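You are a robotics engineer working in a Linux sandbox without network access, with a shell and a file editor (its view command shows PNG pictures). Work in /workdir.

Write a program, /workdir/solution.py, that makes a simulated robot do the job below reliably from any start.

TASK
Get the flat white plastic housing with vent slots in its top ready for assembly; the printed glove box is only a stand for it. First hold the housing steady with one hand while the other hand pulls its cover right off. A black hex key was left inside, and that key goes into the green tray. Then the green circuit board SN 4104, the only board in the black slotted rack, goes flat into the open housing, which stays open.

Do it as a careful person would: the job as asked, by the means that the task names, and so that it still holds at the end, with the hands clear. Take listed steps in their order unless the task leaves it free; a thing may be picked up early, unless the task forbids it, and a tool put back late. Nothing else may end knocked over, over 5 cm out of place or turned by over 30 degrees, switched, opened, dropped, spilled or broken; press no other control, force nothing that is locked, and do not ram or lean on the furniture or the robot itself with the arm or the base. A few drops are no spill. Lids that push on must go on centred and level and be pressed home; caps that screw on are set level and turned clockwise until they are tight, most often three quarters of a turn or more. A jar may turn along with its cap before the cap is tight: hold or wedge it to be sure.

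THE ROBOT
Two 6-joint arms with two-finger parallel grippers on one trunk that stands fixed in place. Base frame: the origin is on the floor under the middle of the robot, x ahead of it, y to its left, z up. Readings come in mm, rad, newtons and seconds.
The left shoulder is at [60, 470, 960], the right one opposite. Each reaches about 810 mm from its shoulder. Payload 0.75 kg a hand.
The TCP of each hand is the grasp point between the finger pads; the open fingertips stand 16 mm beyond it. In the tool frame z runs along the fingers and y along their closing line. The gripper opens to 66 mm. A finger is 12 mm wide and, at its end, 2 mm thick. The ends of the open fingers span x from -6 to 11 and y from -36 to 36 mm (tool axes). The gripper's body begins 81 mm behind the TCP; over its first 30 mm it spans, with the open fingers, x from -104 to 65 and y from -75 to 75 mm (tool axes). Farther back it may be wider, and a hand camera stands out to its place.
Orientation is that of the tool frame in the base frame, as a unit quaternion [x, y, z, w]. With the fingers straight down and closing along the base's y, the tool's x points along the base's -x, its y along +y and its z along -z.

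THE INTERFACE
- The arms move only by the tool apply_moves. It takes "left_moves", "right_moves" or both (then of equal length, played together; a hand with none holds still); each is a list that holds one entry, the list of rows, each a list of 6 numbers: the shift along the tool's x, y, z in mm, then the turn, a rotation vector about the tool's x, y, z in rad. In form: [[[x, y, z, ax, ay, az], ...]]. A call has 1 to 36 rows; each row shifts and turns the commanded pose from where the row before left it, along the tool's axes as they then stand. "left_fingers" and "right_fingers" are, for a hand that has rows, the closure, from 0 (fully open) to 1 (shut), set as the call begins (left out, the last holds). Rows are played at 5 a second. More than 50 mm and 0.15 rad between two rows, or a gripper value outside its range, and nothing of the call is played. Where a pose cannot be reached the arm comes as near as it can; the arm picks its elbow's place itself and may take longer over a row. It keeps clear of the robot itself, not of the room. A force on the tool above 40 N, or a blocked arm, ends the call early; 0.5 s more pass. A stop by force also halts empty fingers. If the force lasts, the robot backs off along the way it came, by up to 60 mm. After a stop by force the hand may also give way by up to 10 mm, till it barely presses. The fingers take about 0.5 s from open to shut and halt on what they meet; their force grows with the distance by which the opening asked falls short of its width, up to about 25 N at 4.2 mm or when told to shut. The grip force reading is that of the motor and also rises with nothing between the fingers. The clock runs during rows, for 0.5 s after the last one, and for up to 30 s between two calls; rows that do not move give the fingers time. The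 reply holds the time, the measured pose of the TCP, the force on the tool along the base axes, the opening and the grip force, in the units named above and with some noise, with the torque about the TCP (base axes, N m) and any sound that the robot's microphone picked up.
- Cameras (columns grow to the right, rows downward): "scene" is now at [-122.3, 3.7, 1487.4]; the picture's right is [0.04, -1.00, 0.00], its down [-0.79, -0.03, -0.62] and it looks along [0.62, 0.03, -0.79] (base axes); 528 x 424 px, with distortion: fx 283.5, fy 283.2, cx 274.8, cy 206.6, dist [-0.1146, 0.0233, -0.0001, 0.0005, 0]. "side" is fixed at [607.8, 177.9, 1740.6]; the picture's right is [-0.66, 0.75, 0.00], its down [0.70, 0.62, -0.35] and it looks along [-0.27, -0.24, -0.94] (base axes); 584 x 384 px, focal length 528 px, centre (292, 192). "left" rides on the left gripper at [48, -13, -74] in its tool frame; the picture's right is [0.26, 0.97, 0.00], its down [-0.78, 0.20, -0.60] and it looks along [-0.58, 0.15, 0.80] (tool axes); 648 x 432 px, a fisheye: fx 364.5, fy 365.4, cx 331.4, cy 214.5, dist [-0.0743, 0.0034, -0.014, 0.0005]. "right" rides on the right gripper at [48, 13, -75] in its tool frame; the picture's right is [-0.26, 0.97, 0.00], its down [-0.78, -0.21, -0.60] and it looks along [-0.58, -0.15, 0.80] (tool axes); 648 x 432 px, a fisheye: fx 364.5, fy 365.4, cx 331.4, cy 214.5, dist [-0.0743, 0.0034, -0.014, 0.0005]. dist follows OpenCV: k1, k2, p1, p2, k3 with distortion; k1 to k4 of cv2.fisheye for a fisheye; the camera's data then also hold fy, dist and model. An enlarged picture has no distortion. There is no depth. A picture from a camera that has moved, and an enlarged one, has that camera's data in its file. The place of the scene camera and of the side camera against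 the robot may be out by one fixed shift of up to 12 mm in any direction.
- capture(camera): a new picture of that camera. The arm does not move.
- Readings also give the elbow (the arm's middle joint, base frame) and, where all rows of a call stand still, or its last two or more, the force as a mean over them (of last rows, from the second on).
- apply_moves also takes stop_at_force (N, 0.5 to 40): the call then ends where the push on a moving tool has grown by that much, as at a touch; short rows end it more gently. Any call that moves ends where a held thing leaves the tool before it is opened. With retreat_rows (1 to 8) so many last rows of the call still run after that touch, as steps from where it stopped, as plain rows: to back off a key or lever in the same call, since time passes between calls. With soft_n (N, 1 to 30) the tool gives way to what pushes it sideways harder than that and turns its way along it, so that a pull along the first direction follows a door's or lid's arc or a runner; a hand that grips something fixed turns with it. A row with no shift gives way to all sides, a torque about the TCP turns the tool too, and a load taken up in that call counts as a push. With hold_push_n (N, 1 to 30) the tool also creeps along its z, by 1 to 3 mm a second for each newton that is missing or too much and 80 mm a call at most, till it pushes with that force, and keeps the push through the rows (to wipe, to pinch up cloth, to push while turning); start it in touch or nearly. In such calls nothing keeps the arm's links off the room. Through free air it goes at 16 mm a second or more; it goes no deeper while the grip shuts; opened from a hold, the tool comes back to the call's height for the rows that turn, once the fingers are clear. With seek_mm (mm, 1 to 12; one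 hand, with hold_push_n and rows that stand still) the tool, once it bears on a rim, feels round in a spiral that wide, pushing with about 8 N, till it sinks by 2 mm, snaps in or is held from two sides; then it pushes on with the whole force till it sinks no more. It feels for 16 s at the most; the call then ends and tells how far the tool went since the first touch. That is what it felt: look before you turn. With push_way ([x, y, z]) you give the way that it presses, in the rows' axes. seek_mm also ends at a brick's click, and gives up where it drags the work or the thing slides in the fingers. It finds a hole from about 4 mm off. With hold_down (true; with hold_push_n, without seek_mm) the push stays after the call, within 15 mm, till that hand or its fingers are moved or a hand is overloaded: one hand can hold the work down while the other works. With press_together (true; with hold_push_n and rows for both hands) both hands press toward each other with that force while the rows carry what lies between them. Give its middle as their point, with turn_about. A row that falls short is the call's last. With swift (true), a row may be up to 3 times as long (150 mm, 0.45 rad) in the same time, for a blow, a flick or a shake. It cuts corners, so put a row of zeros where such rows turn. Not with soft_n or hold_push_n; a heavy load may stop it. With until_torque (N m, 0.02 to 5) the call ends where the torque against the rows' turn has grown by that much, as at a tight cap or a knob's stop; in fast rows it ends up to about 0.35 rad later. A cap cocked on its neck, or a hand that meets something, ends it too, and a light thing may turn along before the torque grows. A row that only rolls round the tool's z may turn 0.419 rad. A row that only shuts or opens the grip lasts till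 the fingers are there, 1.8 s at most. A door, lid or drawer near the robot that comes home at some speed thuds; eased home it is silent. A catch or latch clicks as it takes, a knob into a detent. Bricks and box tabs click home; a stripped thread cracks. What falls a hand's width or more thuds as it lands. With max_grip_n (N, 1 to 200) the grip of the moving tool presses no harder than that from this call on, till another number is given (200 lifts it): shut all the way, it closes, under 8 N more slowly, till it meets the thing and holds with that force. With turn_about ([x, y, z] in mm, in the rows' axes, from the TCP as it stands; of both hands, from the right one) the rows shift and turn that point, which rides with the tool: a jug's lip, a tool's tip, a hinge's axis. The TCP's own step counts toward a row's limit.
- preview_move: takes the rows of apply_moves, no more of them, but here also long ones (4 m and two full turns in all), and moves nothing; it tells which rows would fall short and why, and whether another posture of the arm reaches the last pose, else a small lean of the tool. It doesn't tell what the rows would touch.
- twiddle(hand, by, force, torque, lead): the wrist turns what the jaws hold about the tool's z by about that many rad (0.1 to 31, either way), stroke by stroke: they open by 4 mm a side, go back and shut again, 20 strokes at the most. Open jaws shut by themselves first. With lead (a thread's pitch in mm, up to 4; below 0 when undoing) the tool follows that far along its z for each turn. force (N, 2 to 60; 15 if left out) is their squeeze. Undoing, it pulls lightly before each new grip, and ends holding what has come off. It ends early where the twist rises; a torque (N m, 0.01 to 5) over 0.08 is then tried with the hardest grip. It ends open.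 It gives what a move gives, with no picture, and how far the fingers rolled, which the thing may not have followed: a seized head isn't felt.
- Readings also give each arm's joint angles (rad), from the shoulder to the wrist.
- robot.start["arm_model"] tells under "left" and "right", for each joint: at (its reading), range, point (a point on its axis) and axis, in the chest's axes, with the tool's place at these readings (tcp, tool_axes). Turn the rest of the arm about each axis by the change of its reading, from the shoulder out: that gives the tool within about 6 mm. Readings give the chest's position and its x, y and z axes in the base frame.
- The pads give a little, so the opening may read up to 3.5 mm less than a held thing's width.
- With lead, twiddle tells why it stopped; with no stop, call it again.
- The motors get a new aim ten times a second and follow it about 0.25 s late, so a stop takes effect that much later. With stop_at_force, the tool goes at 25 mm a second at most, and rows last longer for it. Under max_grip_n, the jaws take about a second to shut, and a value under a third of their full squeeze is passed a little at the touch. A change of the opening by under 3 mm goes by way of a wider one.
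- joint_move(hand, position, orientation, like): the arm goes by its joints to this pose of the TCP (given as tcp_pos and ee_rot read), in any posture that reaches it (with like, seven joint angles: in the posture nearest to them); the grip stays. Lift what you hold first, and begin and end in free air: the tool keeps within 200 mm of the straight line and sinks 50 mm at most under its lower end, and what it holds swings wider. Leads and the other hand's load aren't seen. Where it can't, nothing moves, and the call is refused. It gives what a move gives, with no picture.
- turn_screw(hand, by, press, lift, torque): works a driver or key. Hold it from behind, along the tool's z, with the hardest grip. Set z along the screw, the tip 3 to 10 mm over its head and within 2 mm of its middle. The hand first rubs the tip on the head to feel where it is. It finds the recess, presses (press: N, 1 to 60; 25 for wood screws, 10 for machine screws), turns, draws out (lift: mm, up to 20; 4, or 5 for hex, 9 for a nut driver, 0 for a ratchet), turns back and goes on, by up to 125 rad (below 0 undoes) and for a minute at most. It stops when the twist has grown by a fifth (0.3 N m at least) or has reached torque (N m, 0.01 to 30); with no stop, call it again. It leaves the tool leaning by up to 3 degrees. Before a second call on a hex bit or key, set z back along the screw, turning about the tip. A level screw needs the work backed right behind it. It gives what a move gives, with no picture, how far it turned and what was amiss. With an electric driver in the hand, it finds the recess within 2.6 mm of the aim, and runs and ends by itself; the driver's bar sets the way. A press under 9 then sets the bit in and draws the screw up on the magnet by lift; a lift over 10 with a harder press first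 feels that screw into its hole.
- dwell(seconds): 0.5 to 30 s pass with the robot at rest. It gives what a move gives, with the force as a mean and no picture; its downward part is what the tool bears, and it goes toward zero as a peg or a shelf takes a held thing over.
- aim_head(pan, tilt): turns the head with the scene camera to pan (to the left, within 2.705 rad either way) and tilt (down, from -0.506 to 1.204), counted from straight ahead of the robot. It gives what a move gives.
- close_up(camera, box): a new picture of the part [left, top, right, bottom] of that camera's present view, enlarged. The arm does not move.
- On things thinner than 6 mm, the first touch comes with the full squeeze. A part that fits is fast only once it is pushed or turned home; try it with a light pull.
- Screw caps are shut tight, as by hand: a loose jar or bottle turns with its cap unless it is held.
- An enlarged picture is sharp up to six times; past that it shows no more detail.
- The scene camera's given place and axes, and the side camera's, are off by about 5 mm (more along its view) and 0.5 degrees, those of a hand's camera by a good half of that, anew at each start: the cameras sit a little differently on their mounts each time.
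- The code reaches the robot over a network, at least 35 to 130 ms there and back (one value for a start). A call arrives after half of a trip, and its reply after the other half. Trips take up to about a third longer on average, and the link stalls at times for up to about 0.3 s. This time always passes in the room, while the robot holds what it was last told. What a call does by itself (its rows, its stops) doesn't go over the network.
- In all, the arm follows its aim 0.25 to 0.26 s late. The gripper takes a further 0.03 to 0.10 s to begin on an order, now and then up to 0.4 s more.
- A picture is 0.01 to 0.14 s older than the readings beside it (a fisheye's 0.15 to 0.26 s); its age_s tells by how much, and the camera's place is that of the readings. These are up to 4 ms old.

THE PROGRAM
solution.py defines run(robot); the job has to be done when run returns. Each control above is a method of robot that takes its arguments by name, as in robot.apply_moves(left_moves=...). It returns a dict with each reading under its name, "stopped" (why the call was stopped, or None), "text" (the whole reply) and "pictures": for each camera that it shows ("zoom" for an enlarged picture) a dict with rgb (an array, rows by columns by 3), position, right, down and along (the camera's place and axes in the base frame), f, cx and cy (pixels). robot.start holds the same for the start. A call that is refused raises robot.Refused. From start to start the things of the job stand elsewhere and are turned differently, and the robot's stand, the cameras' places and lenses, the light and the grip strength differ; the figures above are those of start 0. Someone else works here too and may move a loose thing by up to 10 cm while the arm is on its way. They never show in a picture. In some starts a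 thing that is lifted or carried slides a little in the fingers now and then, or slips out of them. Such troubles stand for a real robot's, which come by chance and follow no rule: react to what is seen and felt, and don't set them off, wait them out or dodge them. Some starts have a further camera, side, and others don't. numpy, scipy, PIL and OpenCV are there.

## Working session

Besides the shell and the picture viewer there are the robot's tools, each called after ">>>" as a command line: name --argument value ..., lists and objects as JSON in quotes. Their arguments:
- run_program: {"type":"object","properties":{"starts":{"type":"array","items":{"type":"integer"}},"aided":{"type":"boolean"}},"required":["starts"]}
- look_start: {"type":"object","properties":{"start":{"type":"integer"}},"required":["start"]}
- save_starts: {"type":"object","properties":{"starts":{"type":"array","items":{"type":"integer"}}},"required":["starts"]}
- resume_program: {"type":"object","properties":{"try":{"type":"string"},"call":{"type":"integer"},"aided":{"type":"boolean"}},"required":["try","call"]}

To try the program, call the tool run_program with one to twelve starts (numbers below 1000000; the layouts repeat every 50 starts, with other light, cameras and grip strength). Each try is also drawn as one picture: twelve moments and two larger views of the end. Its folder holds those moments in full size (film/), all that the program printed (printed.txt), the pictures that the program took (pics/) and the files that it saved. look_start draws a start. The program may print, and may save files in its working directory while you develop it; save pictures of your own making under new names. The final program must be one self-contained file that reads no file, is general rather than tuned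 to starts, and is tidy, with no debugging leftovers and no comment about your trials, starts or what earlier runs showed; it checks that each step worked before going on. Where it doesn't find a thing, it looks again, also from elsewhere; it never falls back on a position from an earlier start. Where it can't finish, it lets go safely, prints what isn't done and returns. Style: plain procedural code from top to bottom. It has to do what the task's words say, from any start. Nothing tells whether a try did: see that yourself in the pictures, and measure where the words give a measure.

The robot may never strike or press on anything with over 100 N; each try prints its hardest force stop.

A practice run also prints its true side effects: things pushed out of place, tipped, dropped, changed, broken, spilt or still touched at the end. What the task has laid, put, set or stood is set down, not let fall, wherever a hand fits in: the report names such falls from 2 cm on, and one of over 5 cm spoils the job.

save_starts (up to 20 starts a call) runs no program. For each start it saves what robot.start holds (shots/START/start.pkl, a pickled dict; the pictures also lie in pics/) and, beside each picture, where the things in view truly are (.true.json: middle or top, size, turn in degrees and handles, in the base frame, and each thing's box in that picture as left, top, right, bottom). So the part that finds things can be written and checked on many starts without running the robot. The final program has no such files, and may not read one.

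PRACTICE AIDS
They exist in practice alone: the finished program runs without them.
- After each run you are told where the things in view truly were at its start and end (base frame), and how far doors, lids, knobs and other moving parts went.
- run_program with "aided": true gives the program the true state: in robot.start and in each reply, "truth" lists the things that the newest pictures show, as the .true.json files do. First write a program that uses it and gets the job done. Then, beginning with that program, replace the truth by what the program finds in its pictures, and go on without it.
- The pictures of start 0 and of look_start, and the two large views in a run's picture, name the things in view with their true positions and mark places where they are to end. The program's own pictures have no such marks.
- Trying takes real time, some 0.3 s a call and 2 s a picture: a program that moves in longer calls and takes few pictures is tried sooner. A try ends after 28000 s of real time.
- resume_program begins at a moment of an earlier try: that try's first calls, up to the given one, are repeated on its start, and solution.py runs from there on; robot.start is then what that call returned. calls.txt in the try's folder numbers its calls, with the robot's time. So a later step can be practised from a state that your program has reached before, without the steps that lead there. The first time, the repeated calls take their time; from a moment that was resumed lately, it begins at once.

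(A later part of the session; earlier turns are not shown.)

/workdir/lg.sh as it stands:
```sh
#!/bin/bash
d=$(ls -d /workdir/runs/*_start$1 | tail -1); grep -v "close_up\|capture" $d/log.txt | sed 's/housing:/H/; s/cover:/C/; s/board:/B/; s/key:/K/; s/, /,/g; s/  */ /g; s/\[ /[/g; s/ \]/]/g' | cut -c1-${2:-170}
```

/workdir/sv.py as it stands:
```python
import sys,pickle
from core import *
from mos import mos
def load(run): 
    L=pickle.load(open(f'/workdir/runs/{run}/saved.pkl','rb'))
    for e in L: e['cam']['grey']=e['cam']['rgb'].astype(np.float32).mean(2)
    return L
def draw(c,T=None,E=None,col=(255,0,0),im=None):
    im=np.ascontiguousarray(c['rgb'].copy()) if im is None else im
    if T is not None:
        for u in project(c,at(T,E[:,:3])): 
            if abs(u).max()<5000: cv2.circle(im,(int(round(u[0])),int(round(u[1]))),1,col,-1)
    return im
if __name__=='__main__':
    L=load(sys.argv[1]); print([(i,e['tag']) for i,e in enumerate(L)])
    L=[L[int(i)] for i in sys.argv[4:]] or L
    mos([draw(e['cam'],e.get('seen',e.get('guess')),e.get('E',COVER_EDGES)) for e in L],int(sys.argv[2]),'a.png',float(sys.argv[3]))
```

```bash
cd /workdir; sed -n 290,540p src/p4.py
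```

```text
        if key is None:
            go_to_view('left', axes, place, STATE['top'] + 20)
            camera = close_up('left', place, 160)
        for level in (BENCH_Z, STAND_Z):
            if key is None:
                key = find_key(camera, pose(origin=[*place[:2], STATE['top'] + level]), 120, LEVEL)
    return housing, key


def pick_key(key, grip, width):
    """Lifts the key, after a look from close by. Returns its middle's pose in the hand, or None without it."""
    travel('left', shifted(grip, Z * 45), OPENING)
    seen = fit_key(close_up('left', key[:3, 3], 70), key)
    if seen is not None:
        key, grip = seen, seen @ inv(key) @ grip
    move('left', shifted(grip, Z * 34), width=width)
    move('left', shifted(grip, Z * 14), 8, 2)
    if lower_onto('left', grip, 10) < 10:
        set_fingers('left', 0)
    shift_hand('left', Z * 12, 5)
    shift_hand('left', Z * 45, 10)
    return inv(grip) @ pose(origin=at(key, KEY_MIDDLE)) if holds_key() else None


def holds_key():
    return 1.5 < opening('left') < 9


def look_at_tray(axes, tray, housing, load):
    """The tray's pose as the left hand sees it, and the picture."""
    for _ in range(3):
        go_to_view('left', axes, tray[:3, 3], STATE['top'] - 5, None, load)
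        camera = close_up('left', tray[:3, 3], 200)
        guess, tray = tray, find_tray(camera, pose(origin=tray[:3, 3]), 200)
        if tray is None:
            park('left')
            tray = survey_tray(housing)
        elif norm(tray[:3, 3] - guess[:3, 3]) < 35:
            break
    return tray, camera


def place_key(held, tray, housing):
    """Sets the held key down in the middle of the tray. Returns the tray's pose and the key's, if it shows there."""
    in_tray = shifted(tray, Z * (TRAY_FLOOR - TRAY_HEIGHT + 2.5))
    options = [pose(turn(Z, angle), in_tray[:3, 3]) @ inv(held) for angle in range(0, 360, 10)]
    lay = min(options, key=lambda lay: (strain('left', lay, shifted(lay, Z * 130)) / 10) ** 2
              + 15 * norm(rotvec(lay @ inv(hand_pose('left')))))
    seen, _ = look_at_tray(lay, tray, housing, at(held, [[x, y, -2.5] for x in (-50, 50) for y in (-50, 50)]))
    lay = shifted(lay, seen[:3, 3] - tray[:3, 3])
    if holds_key():
        move('left', shifted(lay, Z * 45), 15)
        move('left', shifted(lay, Z * 16), 8, 4)
        lower_onto('left', lay, 14)
        set_fingers('left', 18)
        shift_hand('left', Z * 60, 10)
    set_fingers('left', OPENING, 2)
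    tray, camera = look_at_tray(lay, seen, housing, NOTHING)
    return tray, find_key(camera, shifted(tray, Z * (TRAY_FLOOR - TRAY_HEIGHT)), 60)


def lies_in(key, tray):
    return key is not None and np.abs(at(inv(tray) @ key, KEY_EDGES[:, :3])[:, :2]).max() < TRAY_HALF


def move_key(housing):
    """Takes the key to the tray, and fetches it again if it gets lost on the way. Returns the housing's pose."""
    park('left')
    tray, axes = survey_tray(housing), looking_down(housing[:3, 3])
    for attempt in range(10):
        housing, key = look_for_key(axes, housing, tray)
        if key is None:
            axes = looking_down(housing[:3, 3], 25 * (attempt % 3 - 1))
            continue
        if not lies_in(key, tray):
            grip, width = key_grip(key, housing_boxes(housing, key) + [(tray, -TRAY_HALF - 6, TRAY_HALF + 6, -TRAY_HALF - 6, TRAY_HALF + 6, 3)])
            looked, axes = axes, grip
            held = pick_key(key, grip, width) if norm(rotvec(grip[:3, :3] @ looked[:3, :3].T)) < 0.5 else None
            if held is None:
                continue
            tray, key = place_key(held, tray, housing)
        if lies_in(key, tray):
            park('left')
            return housing
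    raise RuntimeError('the key does not get into the tray')


# ---------------------------------------------------------------- the circuit board

BOARD_GRIPS = (((10.0, 3.3), 0, 26.5, 0), ((10.0, 3.3), 180, 26.5, 0), ((20.8, 12.0), 90, 35.5, 0),
               ((20.8, 12.0), 270, 35.5, 0), ((13.0, -6.5), 90, 17.0, 10))
BOARD_CORNERS = np.array([[x, y, -BOARD_THICKNESS] for x in (-BOARD_DEPTH, BOARD_DEPTH) for y in (-BOARD_WIDTH, BOARD_WIDTH)])


def in_rack(points, board, camera):
    """Whether a point beside the board and below the rack's top shows black, so that it may be in the rack."""
    x, y, _ = at(inv(board), points).T
    low = (points[:, 2] < STATE['top'] + BENCH_Z + RACK_HEIGHT + 6) & ((abs(x) > BOARD_DEPTH) | (abs(y) > BOARD_WIDTH))
    return low.any() and map_coordinates(camera['grey'], project(camera, points[low]).T[::-1], order=0).min() < 90


def laid_board(housing, flip, slope):
    """The board's pose on the housing's floor; with a slope, the edge far from the right shoulder is raised."""
    outward = unit((housing[:3, 3] - shoulder('right')) * [1, 1, 0])
    board = pose(turn(np.cross(outward, Z), slope) @ housing[:3, :3] @ turn(Z, flip), housing[:3, 3])
    return shifted(board, Z * (housing[2, 3] + FLOOR_Z - at(board, BOARD_CORNERS)[:, 2].min()))


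def plan_board(board, camera, housing):
    """The easiest way to hold the board for both its taking and its laying: hand on board, span, flip and slope."""
    best, least = None, np.inf
    for middle, azimuth, span, doubt in BOARD_GRIPS:
        for pitch in (65, 75, 55, 85, 95, 105, 115, 48, 125, 42):
            axes = pointing(azimuth, pitch, 180)
            hold = pose(axes, [*middle, 1.5 + lowest_corner(axes)])
            taking = strain('right', board @ hold, shifted(board @ hold, Z * 110))
            if taking == np.inf or in_rack(at(board @ hold, hand_points(span + 14)), board, camera):
                continue
            for flip in (0, 180):
                for slope in (0, 4, 8, 12, 15):
                    laying = laid_board(housing, flip, slope) @ hold
                    cost = doubt + (taking / 12) ** 2 + 5 * slope + ((pitch - 70) / 6) ** 2
                    cost += (strain('right', laying, shifted(laying, Z * 50)) / 10) ** 2 if cost < least else 0
                    if cost < least and not intrusion(at(laying, hand_points(span + 8)), housing_boxes(housing, housing)):
                        cost += 15 * np.abs(solve('right', laying) - solve('right', board @ hold)).max()
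                        best, least = ((hold, span, flip, slope), cost) if cost < least else (best, least)
    if best is None:
        raise RuntimeError('the board lies where the hand cannot grip it')
    return best


def look_at_well(housing, hold, flip, slope):
    """The housing's pose as the right hand sees it from just above the place where it will lay the board."""
    housing, _ = look_at_housing('right', laid_board(housing, flip, slope) @ hold, housing)
    travel('right', shifted(laid_board(housing, flip, slope) @ hold, Z * 45), OPENING)
    seen = find_rim(close_up('right', housing[:3, 3], 130), housing, 10, LEVEL)
    return seen if seen is not None and norm(seen[:3, 3] - housing[:3, 3]) < 12 else housing


def look_at_board(hold, guess):
    """The board's pose as the right hand sees it when turned for the hold, or None."""
    board, headings = None, range(-8, 9, 4)
    for _ in range(4):
        floor = max(guess[2, 3] + 45, STATE['top'] + BENCH_Z + RACK_HEIGHT + 20)
        go_to_view('right', guess @ hold, guess[:3, 3], floor)
        half = 120 if len(headings) < 10 else 200
        seen = find_board(close_up('right', guess[:3, 3], half), guess, half, (-25, 0, 25), headings)
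        if seen is None:
            headings = range(0, 360, 8)
            continue
        board = level_by('right', seen) if tilt(seen) < 5 else seen
        if norm(rotvec(board @ inv(guess))) < 0.15 and norm(board[:3, 3] - guess[:3, 3]) < 25:
            break
        guess, headings = board, range(-8, 9, 4)
    return board


def board_close_by(expected, stiffness=FREE):
    """The pose of a board that is in the right hand or just under it, or None."""
    return find_board(close_up('right', expected[:3, 3], 85), expected, 105, (0,), range(-8, 9, 4), stiffness)


def holds_board(span):
    return abs(opening('right') - span) < 5


def pick_board(board, hold, span):
    """Lifts the board, after a look from close by. Tells whether the hand holds it."""
    travel('right', shifted(board @ hold, Z * 40), OPENING)
    seen = board_close_by(board, HARDLY_TURNED * 10)
    if seen is None:
        return False
    grip = seen @ hold
    move('right', shifted(grip, Z * 30), width=span + 14)
    move('right', shifted(grip, Z * 18), 8, 1.5)
    if lower_onto('right', grip, 0) < 5:
        set_fingers('right', 0)
    if not holds_board(span):
        set_fingers('right', span + 14)
    shift_hand('right', Z * 12, 4)
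    shift_hand('right', Z * max(30, STATE['top'] + 25 - tip('right')[2]), 10)
    return holds_board(span)


def housing_from_above(guess):
    """The open housing's pose by the scene camera, whose view the hands must leave free, or None."""
    camera = scene_close_up(guess[:3, 3], 170)
    seen = find_rim(camera, guess, 100, LEVEL)
    if seen is None:
        return None
    sight = (seen - camera['pose'])[:3, 3]
    return shifted(seen, sight * (guess - seen)[2, 3] / sight[2])


def place_board(hold, span, laid):
    """Lowers the held board toward the pose laid till it is borne, and lets go. Tells whether it was held till then."""
    held = inv(hold)
    travel('right', shifted(laid @ hold, Z * 50), load=at(held, BOARD_CORNERS), step=15)
    if not holds_board(span):
        return False
    seen = board_close_by(hand_pose('right') @ held)
    target = laid @ (hold if seen is None else inv(seen) @ hand_pose('right'))
    move('right', shifted(target, Z * 34), 8, 1.2)
    press_to('right', shifted(target, Z * 16), 4)
    if lag('right')[2] > -4.5:
        lower_onto('right', target, 8)
    set_fingers('right', span + 8)
    shift_hand('right', Z * 50, 8)
    return True


def board_lies_flat(housing, axes):
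    housing, camera = look_at_housing('right', axes, housing)
    board = find_board(camera, shifted(housing, Z * FLOOR_Z), 110, (0, 20), (-5, 0, 5, 175, 180, 185))
    if board is None:
        return False
    corners = at(inv(housing) @ board, BOARD_CORNERS)
    print('corners', corners.ravel())
    return corners[:, 2].max() < FLOOR_Z + 8 and np.all(np.abs(corners.mean(0)[:2]) < 8)


def move_board(housing):
    """Lays the board into the housing, and fetches it again if it gets lost or doesn't lie flat."""
    for _ in range(5):
        park('right')
        board, camera = survey_board(housing)
        board = levelled(board) if tilt(board) < 5 else board
        hold, span, flip, slope = plan_board(board, camera, housing)
        print('plan', hold[:3, 2], span, flip, slope)
        housing = look_at_well(housing, hold, flip, slope)
        corrections = {name: ARMS['right'][name] for name in ('twist', 'offset')}
        board = look_at_board(hold, board)
        before = housing_from_above(housing)
        if board is None or strain('right', board @ hold) == np.inf or not pick_board(board, hold, span):
            continue
        ARMS['right'].update(corrections)
        now = housing_from_above(housing)
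        if before is not None and now is not None and norm((now - before)[:2, 3]) > 4:
            housing = shifted(housing, (now - before)[:3, 3] * [1, 1, 0]) @ pose(turn(Z, heading(now) - heading(before)))
        placed_well = place_board(hold, span, laid_board(housing, flip, slope))
        if placed_well and board_lies_flat(housing, laid_board(housing, flip, 0) @ hold):
            park('right')
            return
    raise RuntimeError('the board does not get flat into the housing')
```

```bash
cd /workdir; ls runs | tail -8; ./lg.sh 42 150 | head -150
```

```text
025_start42
026_start12
026_start3
026_start42
027_start0
027_start12
027_start42
027_start7
#1 5s l n22 [228.8 559.2 1118.] lag[1.1 0.9 2.] d421 F13 op65.7/0 H[440,-94,880]/-90/0 C[440,-94,897]/-90/0 
#2 6s l n1 [228.7 560.1 1116.1] lag[1.3 -0.1 3.9] d420 F12 op65.7/0 H[440,-94,880]/-90/0 C[440,-94,897]/-90/0 
#4 8s l n1 [228.8 560.2 1116.4] lag[1.2 -0.2 3.6] d421 F8 op65.7/0 H[440,-94,880]/-90/0 C[440,-94,897]/-90/0 
#5 12s r n16 [229.1 -561.5 1117.4] lag[0.9 1.5 2.6] d421 F13 op65.9/0 H[440,-94,880]/-90/0 C[440,-94,897]/-90/0 
#6 13s r n1 [229.6 -562. 1116.2] lag[0.4 2. 3.8] d421 F13 op65.9/0 H[440,-94,880]/-90/0 C[440,-94,897]/-90/0 
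#8 14s r n1 [229.3 -562. 1117.9] lag[0.7 2. 2.1] d422 F6 op65.9/0 H[440,-94,880]/-90/0 C[440,-94,897]/-90/0 
 0 find_cover [438.1 -95.3 901.9] h-0.1 t0.5 
#12 24s l n33 [458.2 -17.2 1003.5] lag[-0.1 -2.5 -7.] d525 F20 op65.7/0 H[440,-94,880]/-90/0 C[440,-94,897]/-90/0 
#13 25s l n2 [459.4 -17.7 969.1] lag[-1.3 -2.1 -5.6] d516 F7 op65.7/0 H[440,-94,880]/-90/0 C[440,-94,897]/-90/0 
 1 find_cover [452.7 -94.3 914.2] h3.5 t2.8 
#15 26s l n1 [469.1 -13.4 978.] lag[-1.2 -2. -5.9] d509 F23 op65.7/0 H[440,-94,880]/-90/0 C[440,-94,897]/-90/0 
 2 find_cover [449.2 -89.1 910.9] h0.1 t0.3 
#17 28s l n4 [449.3 3.3 907.3] lag[-0.2 -0.2 -1.3] d471 F6 op55.9/0 H[440,-94,880]/-90/0 C[440,-94,897]/-90/0 
#18 30s l n3 [447.5 -6.9 885.3] lag[1.6 0. -0.3] d475 F17 op55.9/0 H[440,-94,880]/-90/0 C[440,-94,897]/-90/0 
#19 31s l n2 [448.3 -13.2 885.] lag[0.8 -1.7 -1.] d480 F18 op55.9/0 H[440,-94,880]/-90/0 C[440,-94,897]/-90/0 
#20 32s l n1 [449.4 -13.7 884.5] lag[-0.2 -1.2 -0.5] d481 F16 op55.9/0 H[440,-94,880]/-90/0 C[440,-94,897]/-90/0 
#21 38s r n28 [452.6 -95.9 987.6] lag[-0.2 -1.4 -4.1] d566 F25 op65.9/0 H[440,-95,880]/-90/0 C[440,-95,897]/-90/0 
 3 find_cover [443.7 -87.1 901.5] h-6.8 t2.1 
#23 40s r n2 [448.5 -101.6 1018.] lag[-1.7 0.4 -4.9] d565 F19 op65.9/0 H[440,-95,880]/-90/0 C[440,-95,897]/-90/0 
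 4 find_cover [439.7 -89.7 911.4] h-0.0 t0.2 
#25 42s r n5 [438.4 -181.7 934.2] lag[1.1 0.2 -1.4] d472 F10 op3.0/0 H[440,-95,880]/-90/0 C[440,-95,897]/-90/0 
#26 44s r n4 [439.1 -176.2 907.1] lag[0.5 -1.4 0.7] d466 F7 op3.0/0 H[440,-95,880]/-90/0 C[440,-95,897]/-90/0 
#27 45s r n2 [440.2 -168.3 907.4] lag[-0.6 -0.3 0.4] d474 F17 op3.0/0 H[440,-95,880]/-90/0 C[440,-95,897]/-90/0 
#28 46s rP n1 [438.9 -166.6 907.4] lag[-0.1 0.6 0.] d474 F17 op3.0/0 H[440,-95,880]/-90/0 C[440,-95,897]/-90/0 
#29 47s rP n1 [439.3 -166. 907.3] lag[-1.2 2.2 0.1] d476 F19 op2.7/0 H[441,-95,880]/-91/0 C[441,-95,897]/-91/0 
#30 48s lP n1 [449.3 -13.8 884.3] lag[0.2 -1.1 0.2] d480 F21 op55.9/0 H[441,-94,880]/-91/0 C[441,-94,897]/-91/0 
#31 49s rP n1 [439.5 -164.9 907.6] lag[-2.3 3.3 -0.2] d477 F20 op2.7/0 H[441,-94,880]/-91/0 C[441,-94,897]/-91/0 
#32 50s lP n1 [450.6 -13.7 884.3] lag[-1.2 -2.2 0.2] d480 F13 op55.9/0 H[441,-94,880]/-91/0 C[441,-94,897]/-91/0 
#33 51s rP n1 [439.8 -164.9 907.6] lag[-3.9 5.6 -0.2] d477 F15 op2.3/0 H[442,-94,880]/-91/0 C[442,-94,897]/-91/0 
#34 52s lP n1 [450.3 -12.7 882.1] lag[-2.1 -4.1 1.7] d480 F10 op55.9/0 H[441,-93,880]/-91/0 C[441,-93,897]/-91/0 
#35 53s rP n1 [438.5 -163.9 907.7] lag[-3.6 6.9 -0.3] d477 F21 op2.4/0 H[441,-93,880]/-91/0 C[441,-93,897]/-91/0 
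#36 54s lP n1 [450.7 -12.9 882.1] lag[-3.2 -5.5 1.7] d481 F23 op56.1/1 H[441,-93,880]/-91/0 C[441,-93,897]/-91/0 
#37 55s rP n1 [438.9 -164.1 907.8] lag[-4.6 9.4 -0.4] d477 F21 op2.1/0 H[441,-94,880]/-91/0 C[441,-94,897]/-91/0 
#38 56s lP n1 [450.9 -13.4 882.] lag[-4.5 -6.3 1.9] d481 F21 op56.1/1 H[441,-94,880]/-91/0 C[441,-94,897]/-91/0 
#39 57s rP n1 [439.9 -164.1 907.6] lag[-6.5 11.6 -0.2] d479 F24 op1.7/0 H[442,-94,880]/-91/0 C[442,-94,897]/-91/0 
#40 58s lP n1 [447.7 -18. 882.7] lag[-2.7 -2.6 0.4] d481 F6 op56.1/0 H[440,-98,880]/-90/0 C[439,-84,897]/-91/0 heard: pop 
#41 60s l n5 [450.8 5.6 886.9] lag[-1.7 -0.5 -2.9] d470 F20 op55.8/0 H[440,-98,880]/-90/0 C[439,-83,897]/-91/0 
#42 62s r n6 [439.8 -138.3 908.6] lag[-0.2 0.6 -0.8] d494 F19 op2.9/0 H[440,-98,880]/-90/0 C[440,-68,897]/-91/0 
#43 63s r n1 [440. -141.8 908.3] lag[-0.1 -0.6 0.3] d491 F22 op2.8/0 H[440,-98,880]/-90/0 C[440,-68,897]/-91/0 
#44 65s r n4 [438.9 -143.7 957.] lag[1.1 -1.1 1.4] d506 F9 op2.8/0 H[440,-98,880]/-90/0 C[440,-68,897]/-91/0 
#45 67s r n8 [441.3 -70.6 983.6] lag[1.5 0.5 -0.1] d567 F25 op65.8/0 H[440,-98,880]/-90/0 C[440,-68,897]/-91/0 
 5 find_cover [439.1 -62.1 909.6] h-0.3 t0.2 
 6 find_right_wall [439.6 -85.2 910.5] h0.2 t0.0 0.7142857142857143
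#48 69s r n4 [440.1 -153.3 935.3] lag[-1.5 -0.5 -2.4] d491 F21 op3.0/0 H[440,-98,880]/-90/0 C[440,-68,897]/-91/0 
#49 71s r n4 [439.9 -149. 908.9] lag[-1.3 -0.8 -1.] d485 F7 op3.0/0 H[440,-98,880]/-90/0 C[440,-68,897]/-91/0 
#50 72s r n3 [438.8 -141.3 908.] lag[-0.2 0.4 -0.1] d489 F19 op3.0/0 H[440,-98,880]/-90/0 C[440,-68,897]/-91/0 
#51 74s r n4 [441.6 -136.3 908.] lag[-3.1 4.6 -0.2] d495 F20 op2.8/0 H[440,-98,880]/-90/0 C[442,-65,897]/-90/0 
#52 75s r n2 [441.7 -136. 908.] lag[-3.2 4.3 -0.2] d495 F15 op2.7/0 H[440,-98,880]/-90/0 C[442,-65,897]/-90/0 
#53 76s r n2 [441.7 -135.8 908.] lag[-3.2 4.1 -0.2] d495 F8 op2.7/0 H[440,-98,880]/-90/0 C[442,-65,897]/-90/0 
#54 78s r n2 [441.6 -135.6 908.1] lag[-3.2 3.7 -0.3] d496 F14 op2.9/0 H[440,-98,880]/-90/0 C[442,-65,897]/-90/0 
#55 79s r n2 [441.6 -135.5 908.1] lag[-3.1 3.8 -0.2] d496 F14 op2.9/0 H[440,-98,880]/-90/0 C[442,-65,897]/-90/0 
#56 80s r n2 [441.5 -135.3 908.1] lag[-2.9 3.7 -0.2] d496 F17 op2.6/0 H[440,-98,880]/-90/0 C[442,-65,897]/-91/0 
#57 81s r n2 [441.3 -135.2 907.8] lag[-2.8 3.5 -0.4] d496 F8 op2.7/0 H[440,-98,880]/-90/0 C[442,-64,897]/-91/0 
#58 82s r n1 [441.2 -138.6 907.7] lag[0.1 -0.6 0.1] d493 F21 op3.0/0 H[440,-98,880]/-90/0 C[442,-65,897]/-90/0 
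#59 84s r n4 [441.8 -142. 956.8] lag[-0.6 0.4 0.9] d509 F9 op3.0/0 H[440,-98,880]/-90/0 C[442,-65,897]/-90/0 
#60 86s r n7 [439.6 -63.6 962.4] lag[0.8 0.9 1.3] d563 F27 op66.1/0 H[440,-98,880]/-90/0 C[442,-66,898]/-90/1 
 7 find_cover [440.3 -60. 911.1] h-0.0 t0.7 
 8 find_right_wall [439.6 -84. 910.5] h0.5 t0.0 0.6857142857142857
#63 90s r n10 [418. -154.3 945.6] lag[-2.7 0.5 0.7] d478 F20 op11.4/0 H[440,-98,880]/-90/0 C[441,-66,898]/-90/1 
#64 90s r n1 [417.2 -154.6 928.1] lag[-2. 0.8 0.2] d470 F7 op11.4/0 H[440,-98,880]/-90/0 C[441,-66,898]/-90/1 
 9 find_right_wall [439.7 -93.2 910.5] h0.5 t0.0 0.7666666666666667
#66 92s r n3 [417.2 -164.1 915.1] lag[-1.9 1.2 -0.8] d460 F18 op11.4/0 H[440,-98,880]/-90/0 C[441,-66,898]/-90/1 
#67 94s r n5 [416.4 -164. 893.6] lag[-1. 1.1 -1.2] d452 F6 op11.4/0 H[440,-98,880]/-90/0 C[441,-66,898]/-90/1 
#68 96s r n0 [416.4 -164.3 893.4] lag[-1.1 1.4 -1.1] d453 F6 op3.1/33 H[439,-100,880]/-90/0 C[441,-67,898]/-90/1 
#69 97s l n4 [451.9 37.5 894.4] lag[-1.1 -0. -0.1] d453 F19 op55.8/0 H[439,-100,880]/-90/0 C[441,-67,897]/-91/0 
#70 99s l n5 [451.3 47.9 962.9] lag[0.5 -0.4 1.5] d458 F9 op55.8/0 H[439,-100,880]/-90/0 C[441,-67,897]/-91/0 
#71 100s l n1 [450.6 48.7 981.7] lag[0.7 -0.8 0.7] d461 F9 op55.8/0 H[439,-100,880]/-90/0 C[441,-67,897]/-91/0 
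#72 107s l n28 [229.9 561.8 1116.6] lag[0.1 -1.8 3.4] d423 F12 op55.8/0 H[439,-100,880]/-90/0 C[441,-67,897]/-91/0 
 10 find_tray [376.9 170.3 823.] h53.5 t0.0 (165,157,25422)
#80 119s l n30 [459.8 15.5 982.7] lag[0.4 -0.5 -0.7] d488 F17 op66.0/0 H[439,-101,880]/-90/0 C[441,-68,897]/-91/0 
#81 120s l n1 [460. 15.5 974.5] lag[0.3 -0.5 -2.4] d486 F7 op66.0/0 H[439,-101,880]/-90/0 C[441,-68,897]/-91/0 
 11 find_cover [451. -63.1 908.4] h-0.4 t0.3 
#83 121s l n1 [460.1 16.4 990.9] lag[-0.1 -1. -8.2] d488 F8 op66.0/0 H[439,-101,880]/-90/0 C[441,-68,897]/-91/0 
#84 125s l n15 [450.8 39.3 1005.7] lag[0.3 -1.2 0.5] d438 F6 op29.6/0 H[439,-101,880]/-90/0 C[441,-68,897]/-91/0 
#85 126s l n2 [451.5 39.2 957.5] lag[-0.1 -0.8 -0.] d434 F6 op29.6/0 H[439,-101,880]/-90/0 C[441,-68,897]/-91/0 
#86 128s l n5 [450.6 19.8 906.] lag[0.5 0.3 1.5] d445 F15 op29.6/0 H[439,-101,880]/-90/0 C[441,-68,897]/-91/0 
#87 130s l n6 [450.1 -10.1 907.1] lag[1.1 -0.2 0.4] d461 F17 op29.6/0 H[439,-101,880]/-90/0 C[441,-68,897]/-91/0 
#88 132s l n0 [450.7 -11.1 908.3] lag[0.4 0.8 -0.8] d461 F16 op5.3/33 H[439,-101,880]/-90/0 C[442,-69,901]/-91/4 
#89 134s l n6 [453.3 14.7 914.2] lag[-2.2 -0. 1.3] d448 F20 op5.0/33 H[439,-101,880]/-90/0 C[444,-43,905]/-91/6 
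#90 136s l n7 [451.9 48.7 953.2] lag[-0.7 1. -0.7] d430 F18 op5.0/34 H[440,-101,880]/-90/0 C[443,-10,942]/-91/7 
#91 138s l n7 [451.9 140.3 963.4] lag[-0.7 -0.6 -0.9] d394 F17 op5.0/33 H[440,-101,880]/-90/0 C[444,82,952]/-91/7 
#92 140s l n3 [450.7 141.9 1005.] lag[1.2 -1.6 0.9] d397 F10 op5.0/33 H[440,-101,880]/-90/0 C[444,79,991]/-91/8 
#93 144s l n17 [432.4 383.1 998.4] lag[1.9 1.8 0.3] d231 F15 op5.0/33 H[440,-101,880]/-90/0 C[469,330,985]/-46/11 
#94 145s l n3 [435.7 384.5 954.1] lag[-1.3 0.4 0.6] d223 F8 op5.0/33 H[440,-101,880]/-90/0 C[473,331,944]/-46/11 
#95 148s l n8 [432.9 384.1 905.7] lag[1.5 0.8 -0.9] d241 F11 op5.0/33 H[440,-101,880]/-90/0 C[466,337,876]/-47/30 
#96 150s l n6 [433.4 383.5 879.2] lag[0.9 1.1 0.6] d237 F8 op5.0/33 H[440,-101,880]/-90/0 C[467,336,852]/-47/30 
#97 151s l n0 [432.4 383.3 877.8] lag[1.9 1.3 2.] d237 F2 op13.7/0 H[440,-101,880]/-90/0 C[466,336,842]/-46/34 
#98 152s l n0 [432. 382.9 877.3] lag[2.3 1.6 2.4] d237 F3 op30.3/0 H[440,-101,880]/-90/0 C[465,336,838]/-46/30 
#99 153s l n0 [432.1 382.9 877.3] lag[2.2 1.6 2.4] d237 F5 op60.2/0 H[440,-101,880]/-90/0 C[463,339,831]/-46/24 
#100 156s lP n8 [435.1 381.4 862.5] lag[1.5 1.3 -1.7] d255 F9 op60.2/0 H[440,-101,880]/-90/0 C[465,339,825]/-46/18 
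#101 158s lP n7 [429.8 385.7 833.9] lag[2.6 1.1 0.1] d264 F11 op60.2/0 H[440,-101,880]/-90/0 C[466,338,806]/-46/2 
#102 160s lP n8 [411.6 406.2 832.9] lag[0.3 1.1 -0.] d248 F14 op60.2/0 H[440,-101,880]/-90/0 C[466,338,803]/-46/0 
#103 162s l n3 [409.4 406.1 906.] lag[2.3 0.1 -1.1] d264 F11 op60.2/0 H[440,-101,880]/-90/0 C[466,338,803]/-46/0 
#104 165s rP n10 [401.9 -135.9 893.] lag[-1.4 3.1 -0.3] d463 F18 op3.3/33 H[425,-72,880]/-90/0 C[466,338,803]/-46/0 
#105 167s r n0 [400.8 -134.5 891.1] lag[-0.4 1.7 1.6] d463 F13 op13.8/0 H[425,-72,880]/-90/0 C[466,338,803]/-46/0 
#106 169s r n6 [400. -134.6 939.] lag[0.8 0.1 2.1] d479 F9 op13.8/0 H[425,-72,880]/-90/0 C[466,338,803]/-46/0 
#107 170s r n1 [399.3 -135.6 947.1] lag[0.7 1. -0.3] d481 F10 op13.8/0 H[425,-72,880]/-90/0 C[466,338,803]/-46/0 
#108 176s r n26 [230.4 -563.5 1117.8] lag[-0.4 3.5 2.2] d414 F13 op13.8/0 H[425,-72,880]/-90/0 C[466,338,803]/-46/0 
#110 187s l n51 [228.9 560.3 1116.6] lag[1.1 -0.3 3.4] d421 F9 op60.2/0 H[425,-72,880]/-90/0 K[440,-99,872]/-90/0 
 12 find_tray [376.8 170.4 823.] h53.6 t0.0 (165,157,25419)
#115 199s l n41 [432. -19.6 986.6] lag[1.5 -1.9 -2.] d559 F19 op66.1/0 H[425,-72,880]/-90/0 K[425,-70,872]/-90/0 
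 13 find_rim [421.1 -77.5 911.2] h-2.5 t1.5 (0.78,3)
#117 202s l n1 [431.8 -35.5 983.9] lag[0.6 -1.2 0.8] d568 F28 op66.1/0 H[425,-72,880]/-90/0 K[425,-70,872]/-90/0 
 14 find_rim [423.1 -76. 910.3] h-2.6 t0.3 (0.86,5)
 15 fit_key [408. -84.8 883.] h-55.9 t180.0 0.9523809523809523
 16 find_key [408. -84.8 883.] h-55.9 t180.0 
#119 206s l n3 [411.6 -42.4 923.5] lag[-1.7 -2.4 4.4] d546 F10 op66.1/0 H[425,-72,880]/-90/0 K[425,-70,872]/-90/0 
 17 fit_key [410.3 -84.7 883.] h-31.8 t180.0 0.8452380952380952
#121 208s l n1 [411.7 -43. 917.2] lag[-0.1 -1.7 -0.2] d543 F10 op19.9/0 H[425,-72,880]/-90/0 K[425,-70,872]/-90/0 
#122 209s l n3 [413.3 -44. 900.] lag[-1.8 -0.8 -3.1] d540 F8 op19.9/0 H[425,-72,880]/-90/0 K[425,-70,872]/-90/0 
#123 210s l n1 [412.7 -43.6 897.8] lag[-1.3 -1.3 -0.8] d539 F8 op19.9/0 H[425,-72,880]/-90/0 K[425,-70,872]/-90/0 
#124 212s lP n4 [412.8 -43.6 886.6] lag[-1.5 -1.4 -2.2] d536 F9 op19.9/0 H[425,-72,880]/-90/0 K[425,-70,872]/-90/0 
#125 213s lP n1 [412.7 -44.1 883.6] lag[-1.4 -0.9 -1.2] d536 F8 op19.9/0 H[425,-72,880]/-90/0 K[425,-70,872]/-90/0 
#126 214s lP n1 [413.1 -44.4 882.7] lag[-1.8 -0.6 -2.3] d536 F9 op19.9/0 H[425,-72,880]/-90/0 K[425,-71,872]/-90/0 
#127 215s lP n1 [413.2 -44.8 882.3] lag[-1.9 -0.1 -3.9] d536 F13 op19.8/0 H[425,-73,880]/-90/0 K[425,-71,872]/-90/0 
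#128 216s l n0 [412.9 -45.4 882.6] lag[-1.6 0.4 -4.2] d536 F11 op4.3/33 H[424,-73,880]/-90/0 K[425,-72,872]/-91/1 
#129 218s l n3 [414.8 -46.5 900.4] lag[-1.9 1.1 -5.8] d540 F11 op4.3/33 H[424,-73,880]/-90/0 K[428,-73,890]/-90/1 
#130 220s l n5 [415.1 -45.7 944.7] lag[-0.3 -0.8 0.7] d551 F10 op4.3/34 H[424,-73,880]/-90/0 K[429,-72,934]/-90/2 
#131 221s l n1 [415. -45.4 948.1] lag[0.1 -0.3 0.5] d553 F9 op4.3/33 H[424,-73,880]/-90/0 K[430,-71,937]/-90/2 
#132 224s l n11 [387.9 210.7 947.] lag[0.1 -1.2 0.9] d390 F16 op4.3/33 H[424,-73,880]/-90/0 K[398,183,937]/-91/1 
#133 225s l n1 [388.4 210.4 924.4] lag[-0.4 -0.9 0.2] d382 F7 op4.3/33 H[424,-73,880]/-90/0 K[397,182,915]/-91/1 
 18 find_tray [389.6 172.1 835.5] h52.7 t0.0 (156,151,18656)
#135 227s l n5 [375.7 201.1 862.9] lag[-0.2 1. -1.] d356 F7 op4.3/33 H[424,-73,880]/-90/0 K[383,171,855]/-91/1 
#136 228s l n4 [374.8 201.8 833.4] lag[0.7 0.3 -0.4] d350 F6 op4.3/33 H[424,-73,880]/-90/0 K[381,171,827]/-92/2 
#137 230s lP n4 [374.5 202. 818.3] lag[1. 0. 0.2] d348 F6 op4.3/33 H[424,-73,880]/-90/0 K[380,170,813]/-92/2 
#138 231s lP n1 [374.3 202.3 816.5] lag[1.2 -0.3 -0.] d348 F5 op4.3/33 H[424,-73,880]/-90/0 K[380,171,811]/-92/2 
#139 232s lP n1 [374.5 202.4 813.9] lag[1. -0.4 0.6] d348 F6 op4.3/33 H[424,-73,880]/-90/0 K[380,170,808]/-92/2 
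#140 233s lP n1 [374.9 202.2 812.6] lag[0.6 -0.2 -0.1] d348 F8 op4.3/33 H[424,-73,880]/-90/0 K[381,170,807]/-92/2 
#141 234s lP n1 [375.7 201.5 812.7] lag[-0.2 0.5 -2.3] d348 F9 op4.3/33 H[424,-73,880]/-90/0 K[381,169,808]/-92/2 
#142 235s lP n1 [376.1 201.2 812.5] lag[-0.6 0.8 -4.1] d348 F13 op4.3/33 H[424,-73,880]/-90/0 K[382,169,807]/-92/2 
#143 237s l n0 [376. 200.6 812.6] lag[-0.5 1.4 -4.1] d348 F12 op17.9/0 H[424,-73,880]/-90/0 K[385,169,806]/-92/0 
#144 239s l n7 [377.2 199.8 872.2] lag[-1.2 0.8 0.4] d358 F10 op18.1/0 H[424,-73,880]/-90/0 K[385,169,806]/-92/0 
#145 240s l n0 [377.1 199.5 873.4] lag[-1.1 1. -0.8] d358 F7 op66.0/0 H[424,-73,880]/-90/0 K[385,169,806]/-92/0 
#146 242s l n3 [399.3 211.2 924.9] lag[1.5 -0. -0.2] d391 F10 op66.0/0 H[424,-73,880]/-90/0 K[385,169,806]/-92/0 
 19 find_tray [395.1 171.6 835.5] h52.7 t0.0 (156,152,22856)
 20 fit_key [380.2 159.3 817.] h70.5 t180.0 0.9761904761904762
 21 find_key [380.2 159.3 817.] h70.5 t180.0 
#148 243s l n1 [397. 212.7 950.2] lag[2.4 -1.6 -2.1] d398 F9 op66.0/0 H[424,-73,880]/-90/0 K[385,169,806]/-92/0 
#149 251s l n32 [227.5 559.1 1116.8] lag[2.5 0.9 3.2] d422 F8 op66.0/0 H[424,-73,880]/-90/0 K[385,169,806]/-92/0 
#150 252s r n1 [230.5 -562.8 1116.9] lag[-0.5 2.8 3.1] d414 F13 op13.8/0 H[424,-73,880]/-90/0 B[459,-364,868]/-90/0 
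 22 find_board [463.1 -367.3 862.2] h0.2 t0.7 (0.82,1.0,1)
plan [0.3 0. -1.] 26.5 0 0
#154 264s r n24 [412.4 -89. 999.2] lag[-1.6 2. -1.8] d534 F20 op65.6/0 H[424,-73,880]/-90/0 B[459,-364,868]/-90/0 
 23 find_rim [422.5 -67. 910.4] h1.1 t0.4 (0.9,7)
#156 268s r n3 [432.7 -65. 947.9] lag[0.3 1.2 -1.1] d538 F18 op65.6/0 H[424,-73,880]/-90/0 B[459,-364,868]/-90/0 
#157 269s r n1 [433.3 -63.2 931.1] lag[-0.3 -0.6 -1.3] d534 F7 op65.6/0 H[424,-73,880]/-90/0 B[459,-364,868]/-90/0 
 24 find_rim [422.3 -66.9 910.1] h1.2 t0.0 (0.81,5)
#159 272s r n1 [435.2 -63.6 948.4] lag[-1.9 0.4 -1.4] d540 F9 op65.6/0 H[424,-73,880]/-90/0 B[459,-364,868]/-90/0 
#160 276s r n13 [452.5 -379. 964.2] lag[-1.5 0.2 -0.1] d393 F16 op65.6/0 H[424,-73,880]/-90/0 B[459,-364,868]/-90/0 
 25 find_board [458.2 -364.6 872.6] h0.8 t1.2 (0.92,0.99,1)
```

View /workdir/start0/pics/000_scene.png

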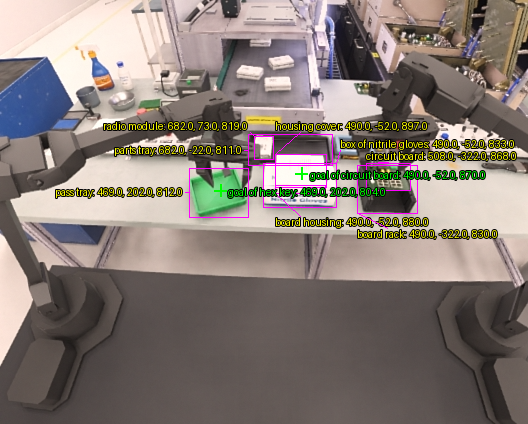

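```bash
cd /workdir; cat t_rim.py; cat rimset.py | head -40; cat an17.py; ./lg.sh 12 170 | tail -22
```

```text
import pickle,time,sys
from sv import *
S=pickle.load(open('rimset.pkl','rb')); S2=pickle.load(open('rimset2.pkl','rb')); rng=np.random.default_rng(0); ims=[]
for e,e2 in zip(S,S2):
    if e['n']=='027_start0' and e['i'] in (19,31,39,51,59,60): e['ref']=e2['ref']
mid=rim_outline(2,1)
def gained(e,tgt):
    c=e['cam']; g=c['rgb'].astype(np.float32).mean(2); v=np.median(map_coordinates(g,project(c,at(e['ref'],mid[:,:3])).T[::-1],order=1))
    rgb=c['rgb'] if tgt==0 else np.clip(np.minimum(c['rgb']*(tgt/v),255)+rng.normal(0,1.5,c['rgb'].shape),0,255).astype(np.uint8)
    return dict(c,rgb=rgb,grey=rgb.astype(np.float32).mean(2))
if __name__=='__main__':
  seen=set()
  for e in S:
    if e['ref'] is None or e['cam']['rgb'].shape[0]!=425 or e['i']==73 or (e['n'],e['i']//12) in seen: continue
    seen.add((e['n'],e['i']//12)); row=[]
    for tgt in (0,280,300,325):
        d=gained(e,tgt); t=time.time(); r=find_rim(d,shifted(pose(origin=e['ref'][:3,3]),[*rng.uniform(-40,40,2),0]),110)
        row.append(f"{None if r is None else (r-e['ref'])[:2,3].round(1)} {'' if r is None else round(heading(r)-heading(e['ref']),1)} {STATE['dbg']}")
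    print(e['n'],e['i'],*row,f'{time.time()-t:.1f}s',sep=' | ')
import glob,sys,time,pickle
from sv import *
S=[]
for r in sorted(glob.glob('runs/0*/saved.pkl')):
    n=r.split('/')[1]
    if int(n[:3])<24: continue
    for i,e in enumerate(load(n)):
        if e['tag']=='find_rim': S.append((n,i,e))
out=[]
for n,i,e in S:
    c=e['cam']; H=e['truth']['board housing']; 
    ref=find_rim(c,*e['args']) if not n.startswith('027_start0') or c['rgb'].shape[0]==425 or i==10 else None
    print(n,i,c['rgb'].shape[0],e['args'][1],None if ref is None else (ref[:3,3].round(),round(tilt(ref),1),STATE['dbg']),H['centre'],int(np.percentile(c['rgb'].min(2),97)))
    out.append(dict(n=n,i=i,cam={k:v for k,v in c.items() if k!='grey'},args=e['args'],ref=ref,H=H))
pickle.dump(out,open('rimset.pkl','wb'))
from core import *
from tl import truth
import core,time
STATE.update(top=900.)
for h in SIDE: ARMS[h]=dict(twist=np.eye(3),offset=np.zeros(3),mount=pose(origin=[44.5,13*SIDE[h],-90]))
for s in range(50):
    T=truth(s); H=pose(origin=[*T['board housing']['centre'][:2],900]); R=pose(origin=T['board rack']['centre']); b=T['circuit board']
    B=pose(turn(Z,b['yaw']+90),[*b['centre'][:2],b['foot_top_z'][0]+1.6])
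    core.in_rack=lambda p,board,c: collides(p,[(R,-78,78,57,76,36),(R,-78,78,-76,-57,36)]) and B[2,3]<850
    right, left = (norm((H[:3, 3] - shoulder(hand))[:2]) for hand in ('right', 'left'))
    shift = (np.clip(right - 630, 0, 36) * unit([-0.45, -0.9, 0]) if right > left else np.clip(left - 640, 0, 36) * unit([-0.45, 0.9, 0]))
    H=shifted(H,shift); t=time.time()
    try:
        hold,span,flip,slope=plan_board(B,None,H); L=laid_board(H,flip,slope)@hold
        z=hold[:3,2]; o=f"{'A' if span>30 else 'C' if span>20 else 'B'} p{np.degrees(np.arcsin(-z[2])):.0f} f{flip} s{slope} {strain('right',B@hold):.0f}/{strain('right',L):.0f} j{np.abs(solve('right',L)-solve('right',B@hold)).max():.1f}"
    except RuntimeError as e: o='NONE'
    ks=[]
    for yaw in ():
        g=key_grip(H@pose(turn(Z,yaw),[17,-10,-27.5]),housing_boxes(H),20)
        ks.append('--' if g is None else f"{np.degrees(np.arcsin(-g[2,2])):.0f}/{strain('left',g):.0f}")
    if s%3==0 or B[2,3]<850 or norm(shift)>20: print(s,H[:2,3].round(),int(B[2,3]),o,'key',*ks)
    elif 'NONE' in o or '--' in ks: print(s,o,ks)
#144 263s l n1 [462.6 346.4 921.5] lag[1.6 2.2 -0.1] d359 F8 op65.9/0 H[503,56,880]/-89/0 K[511,347,806]/-53/0 
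 23 find_tray [510. 349.2 825.9] h68.5 t0.0 (151,155,22892)
 24 fit_key [499.6 325.3 807.4] h-40.6 t180.0 1.0
 25 find_key [499.6 325.3 807.4] h-40.6 t180.0 
#146 264s l n1 [461. 346.8 944.1] lag[1.7 -0.4 0.3] d368 F9 op65.9/0 H[503,56,880]/-89/0 K[511,347,806]/-53/0 
#147 271s l n18 [229.6 558.6 1117.2] lag[0.4 1.4 2.8] d415 F9 op65.9/0 H[503,56,880]/-89/0 K[511,347,806]/-53/0 
#148 272s r n1 [230.6 -560. 1116.1] lag[-0.6 0. 3.9] d418 F12 op14.3/0 H[503,56,880]/-89/0 B[539,-170,868]/-90/0 
 26 find_board [546.3 -163.3 874.9] h0.4 t1.2 (0.73,0.99,1)
Traceback (most recent call last):
 File "solution.py",line 1465,in run
 try: _run(Spy(robot))
 ~~~~^^^^^^^^^^^^
 File "solution.py",line 1420,in run
 move_board(housing)
 ~~~~~~~~~~^^^^^^^^^
 File "solution.py",line 1394,in move_board
 hold,span,flip,slope = plan_board(board,camera,housing)
 ~~~~~~~~~~^^^^^^^^^^^^^^^^^^^^^^^^
 File "solution.py",line 1294,in plan_board
 raise RuntimeError('the board lies where the hand cannot grip it')
RuntimeError: the board lies where the hand cannot grip it
real time 296.9807209968567
```

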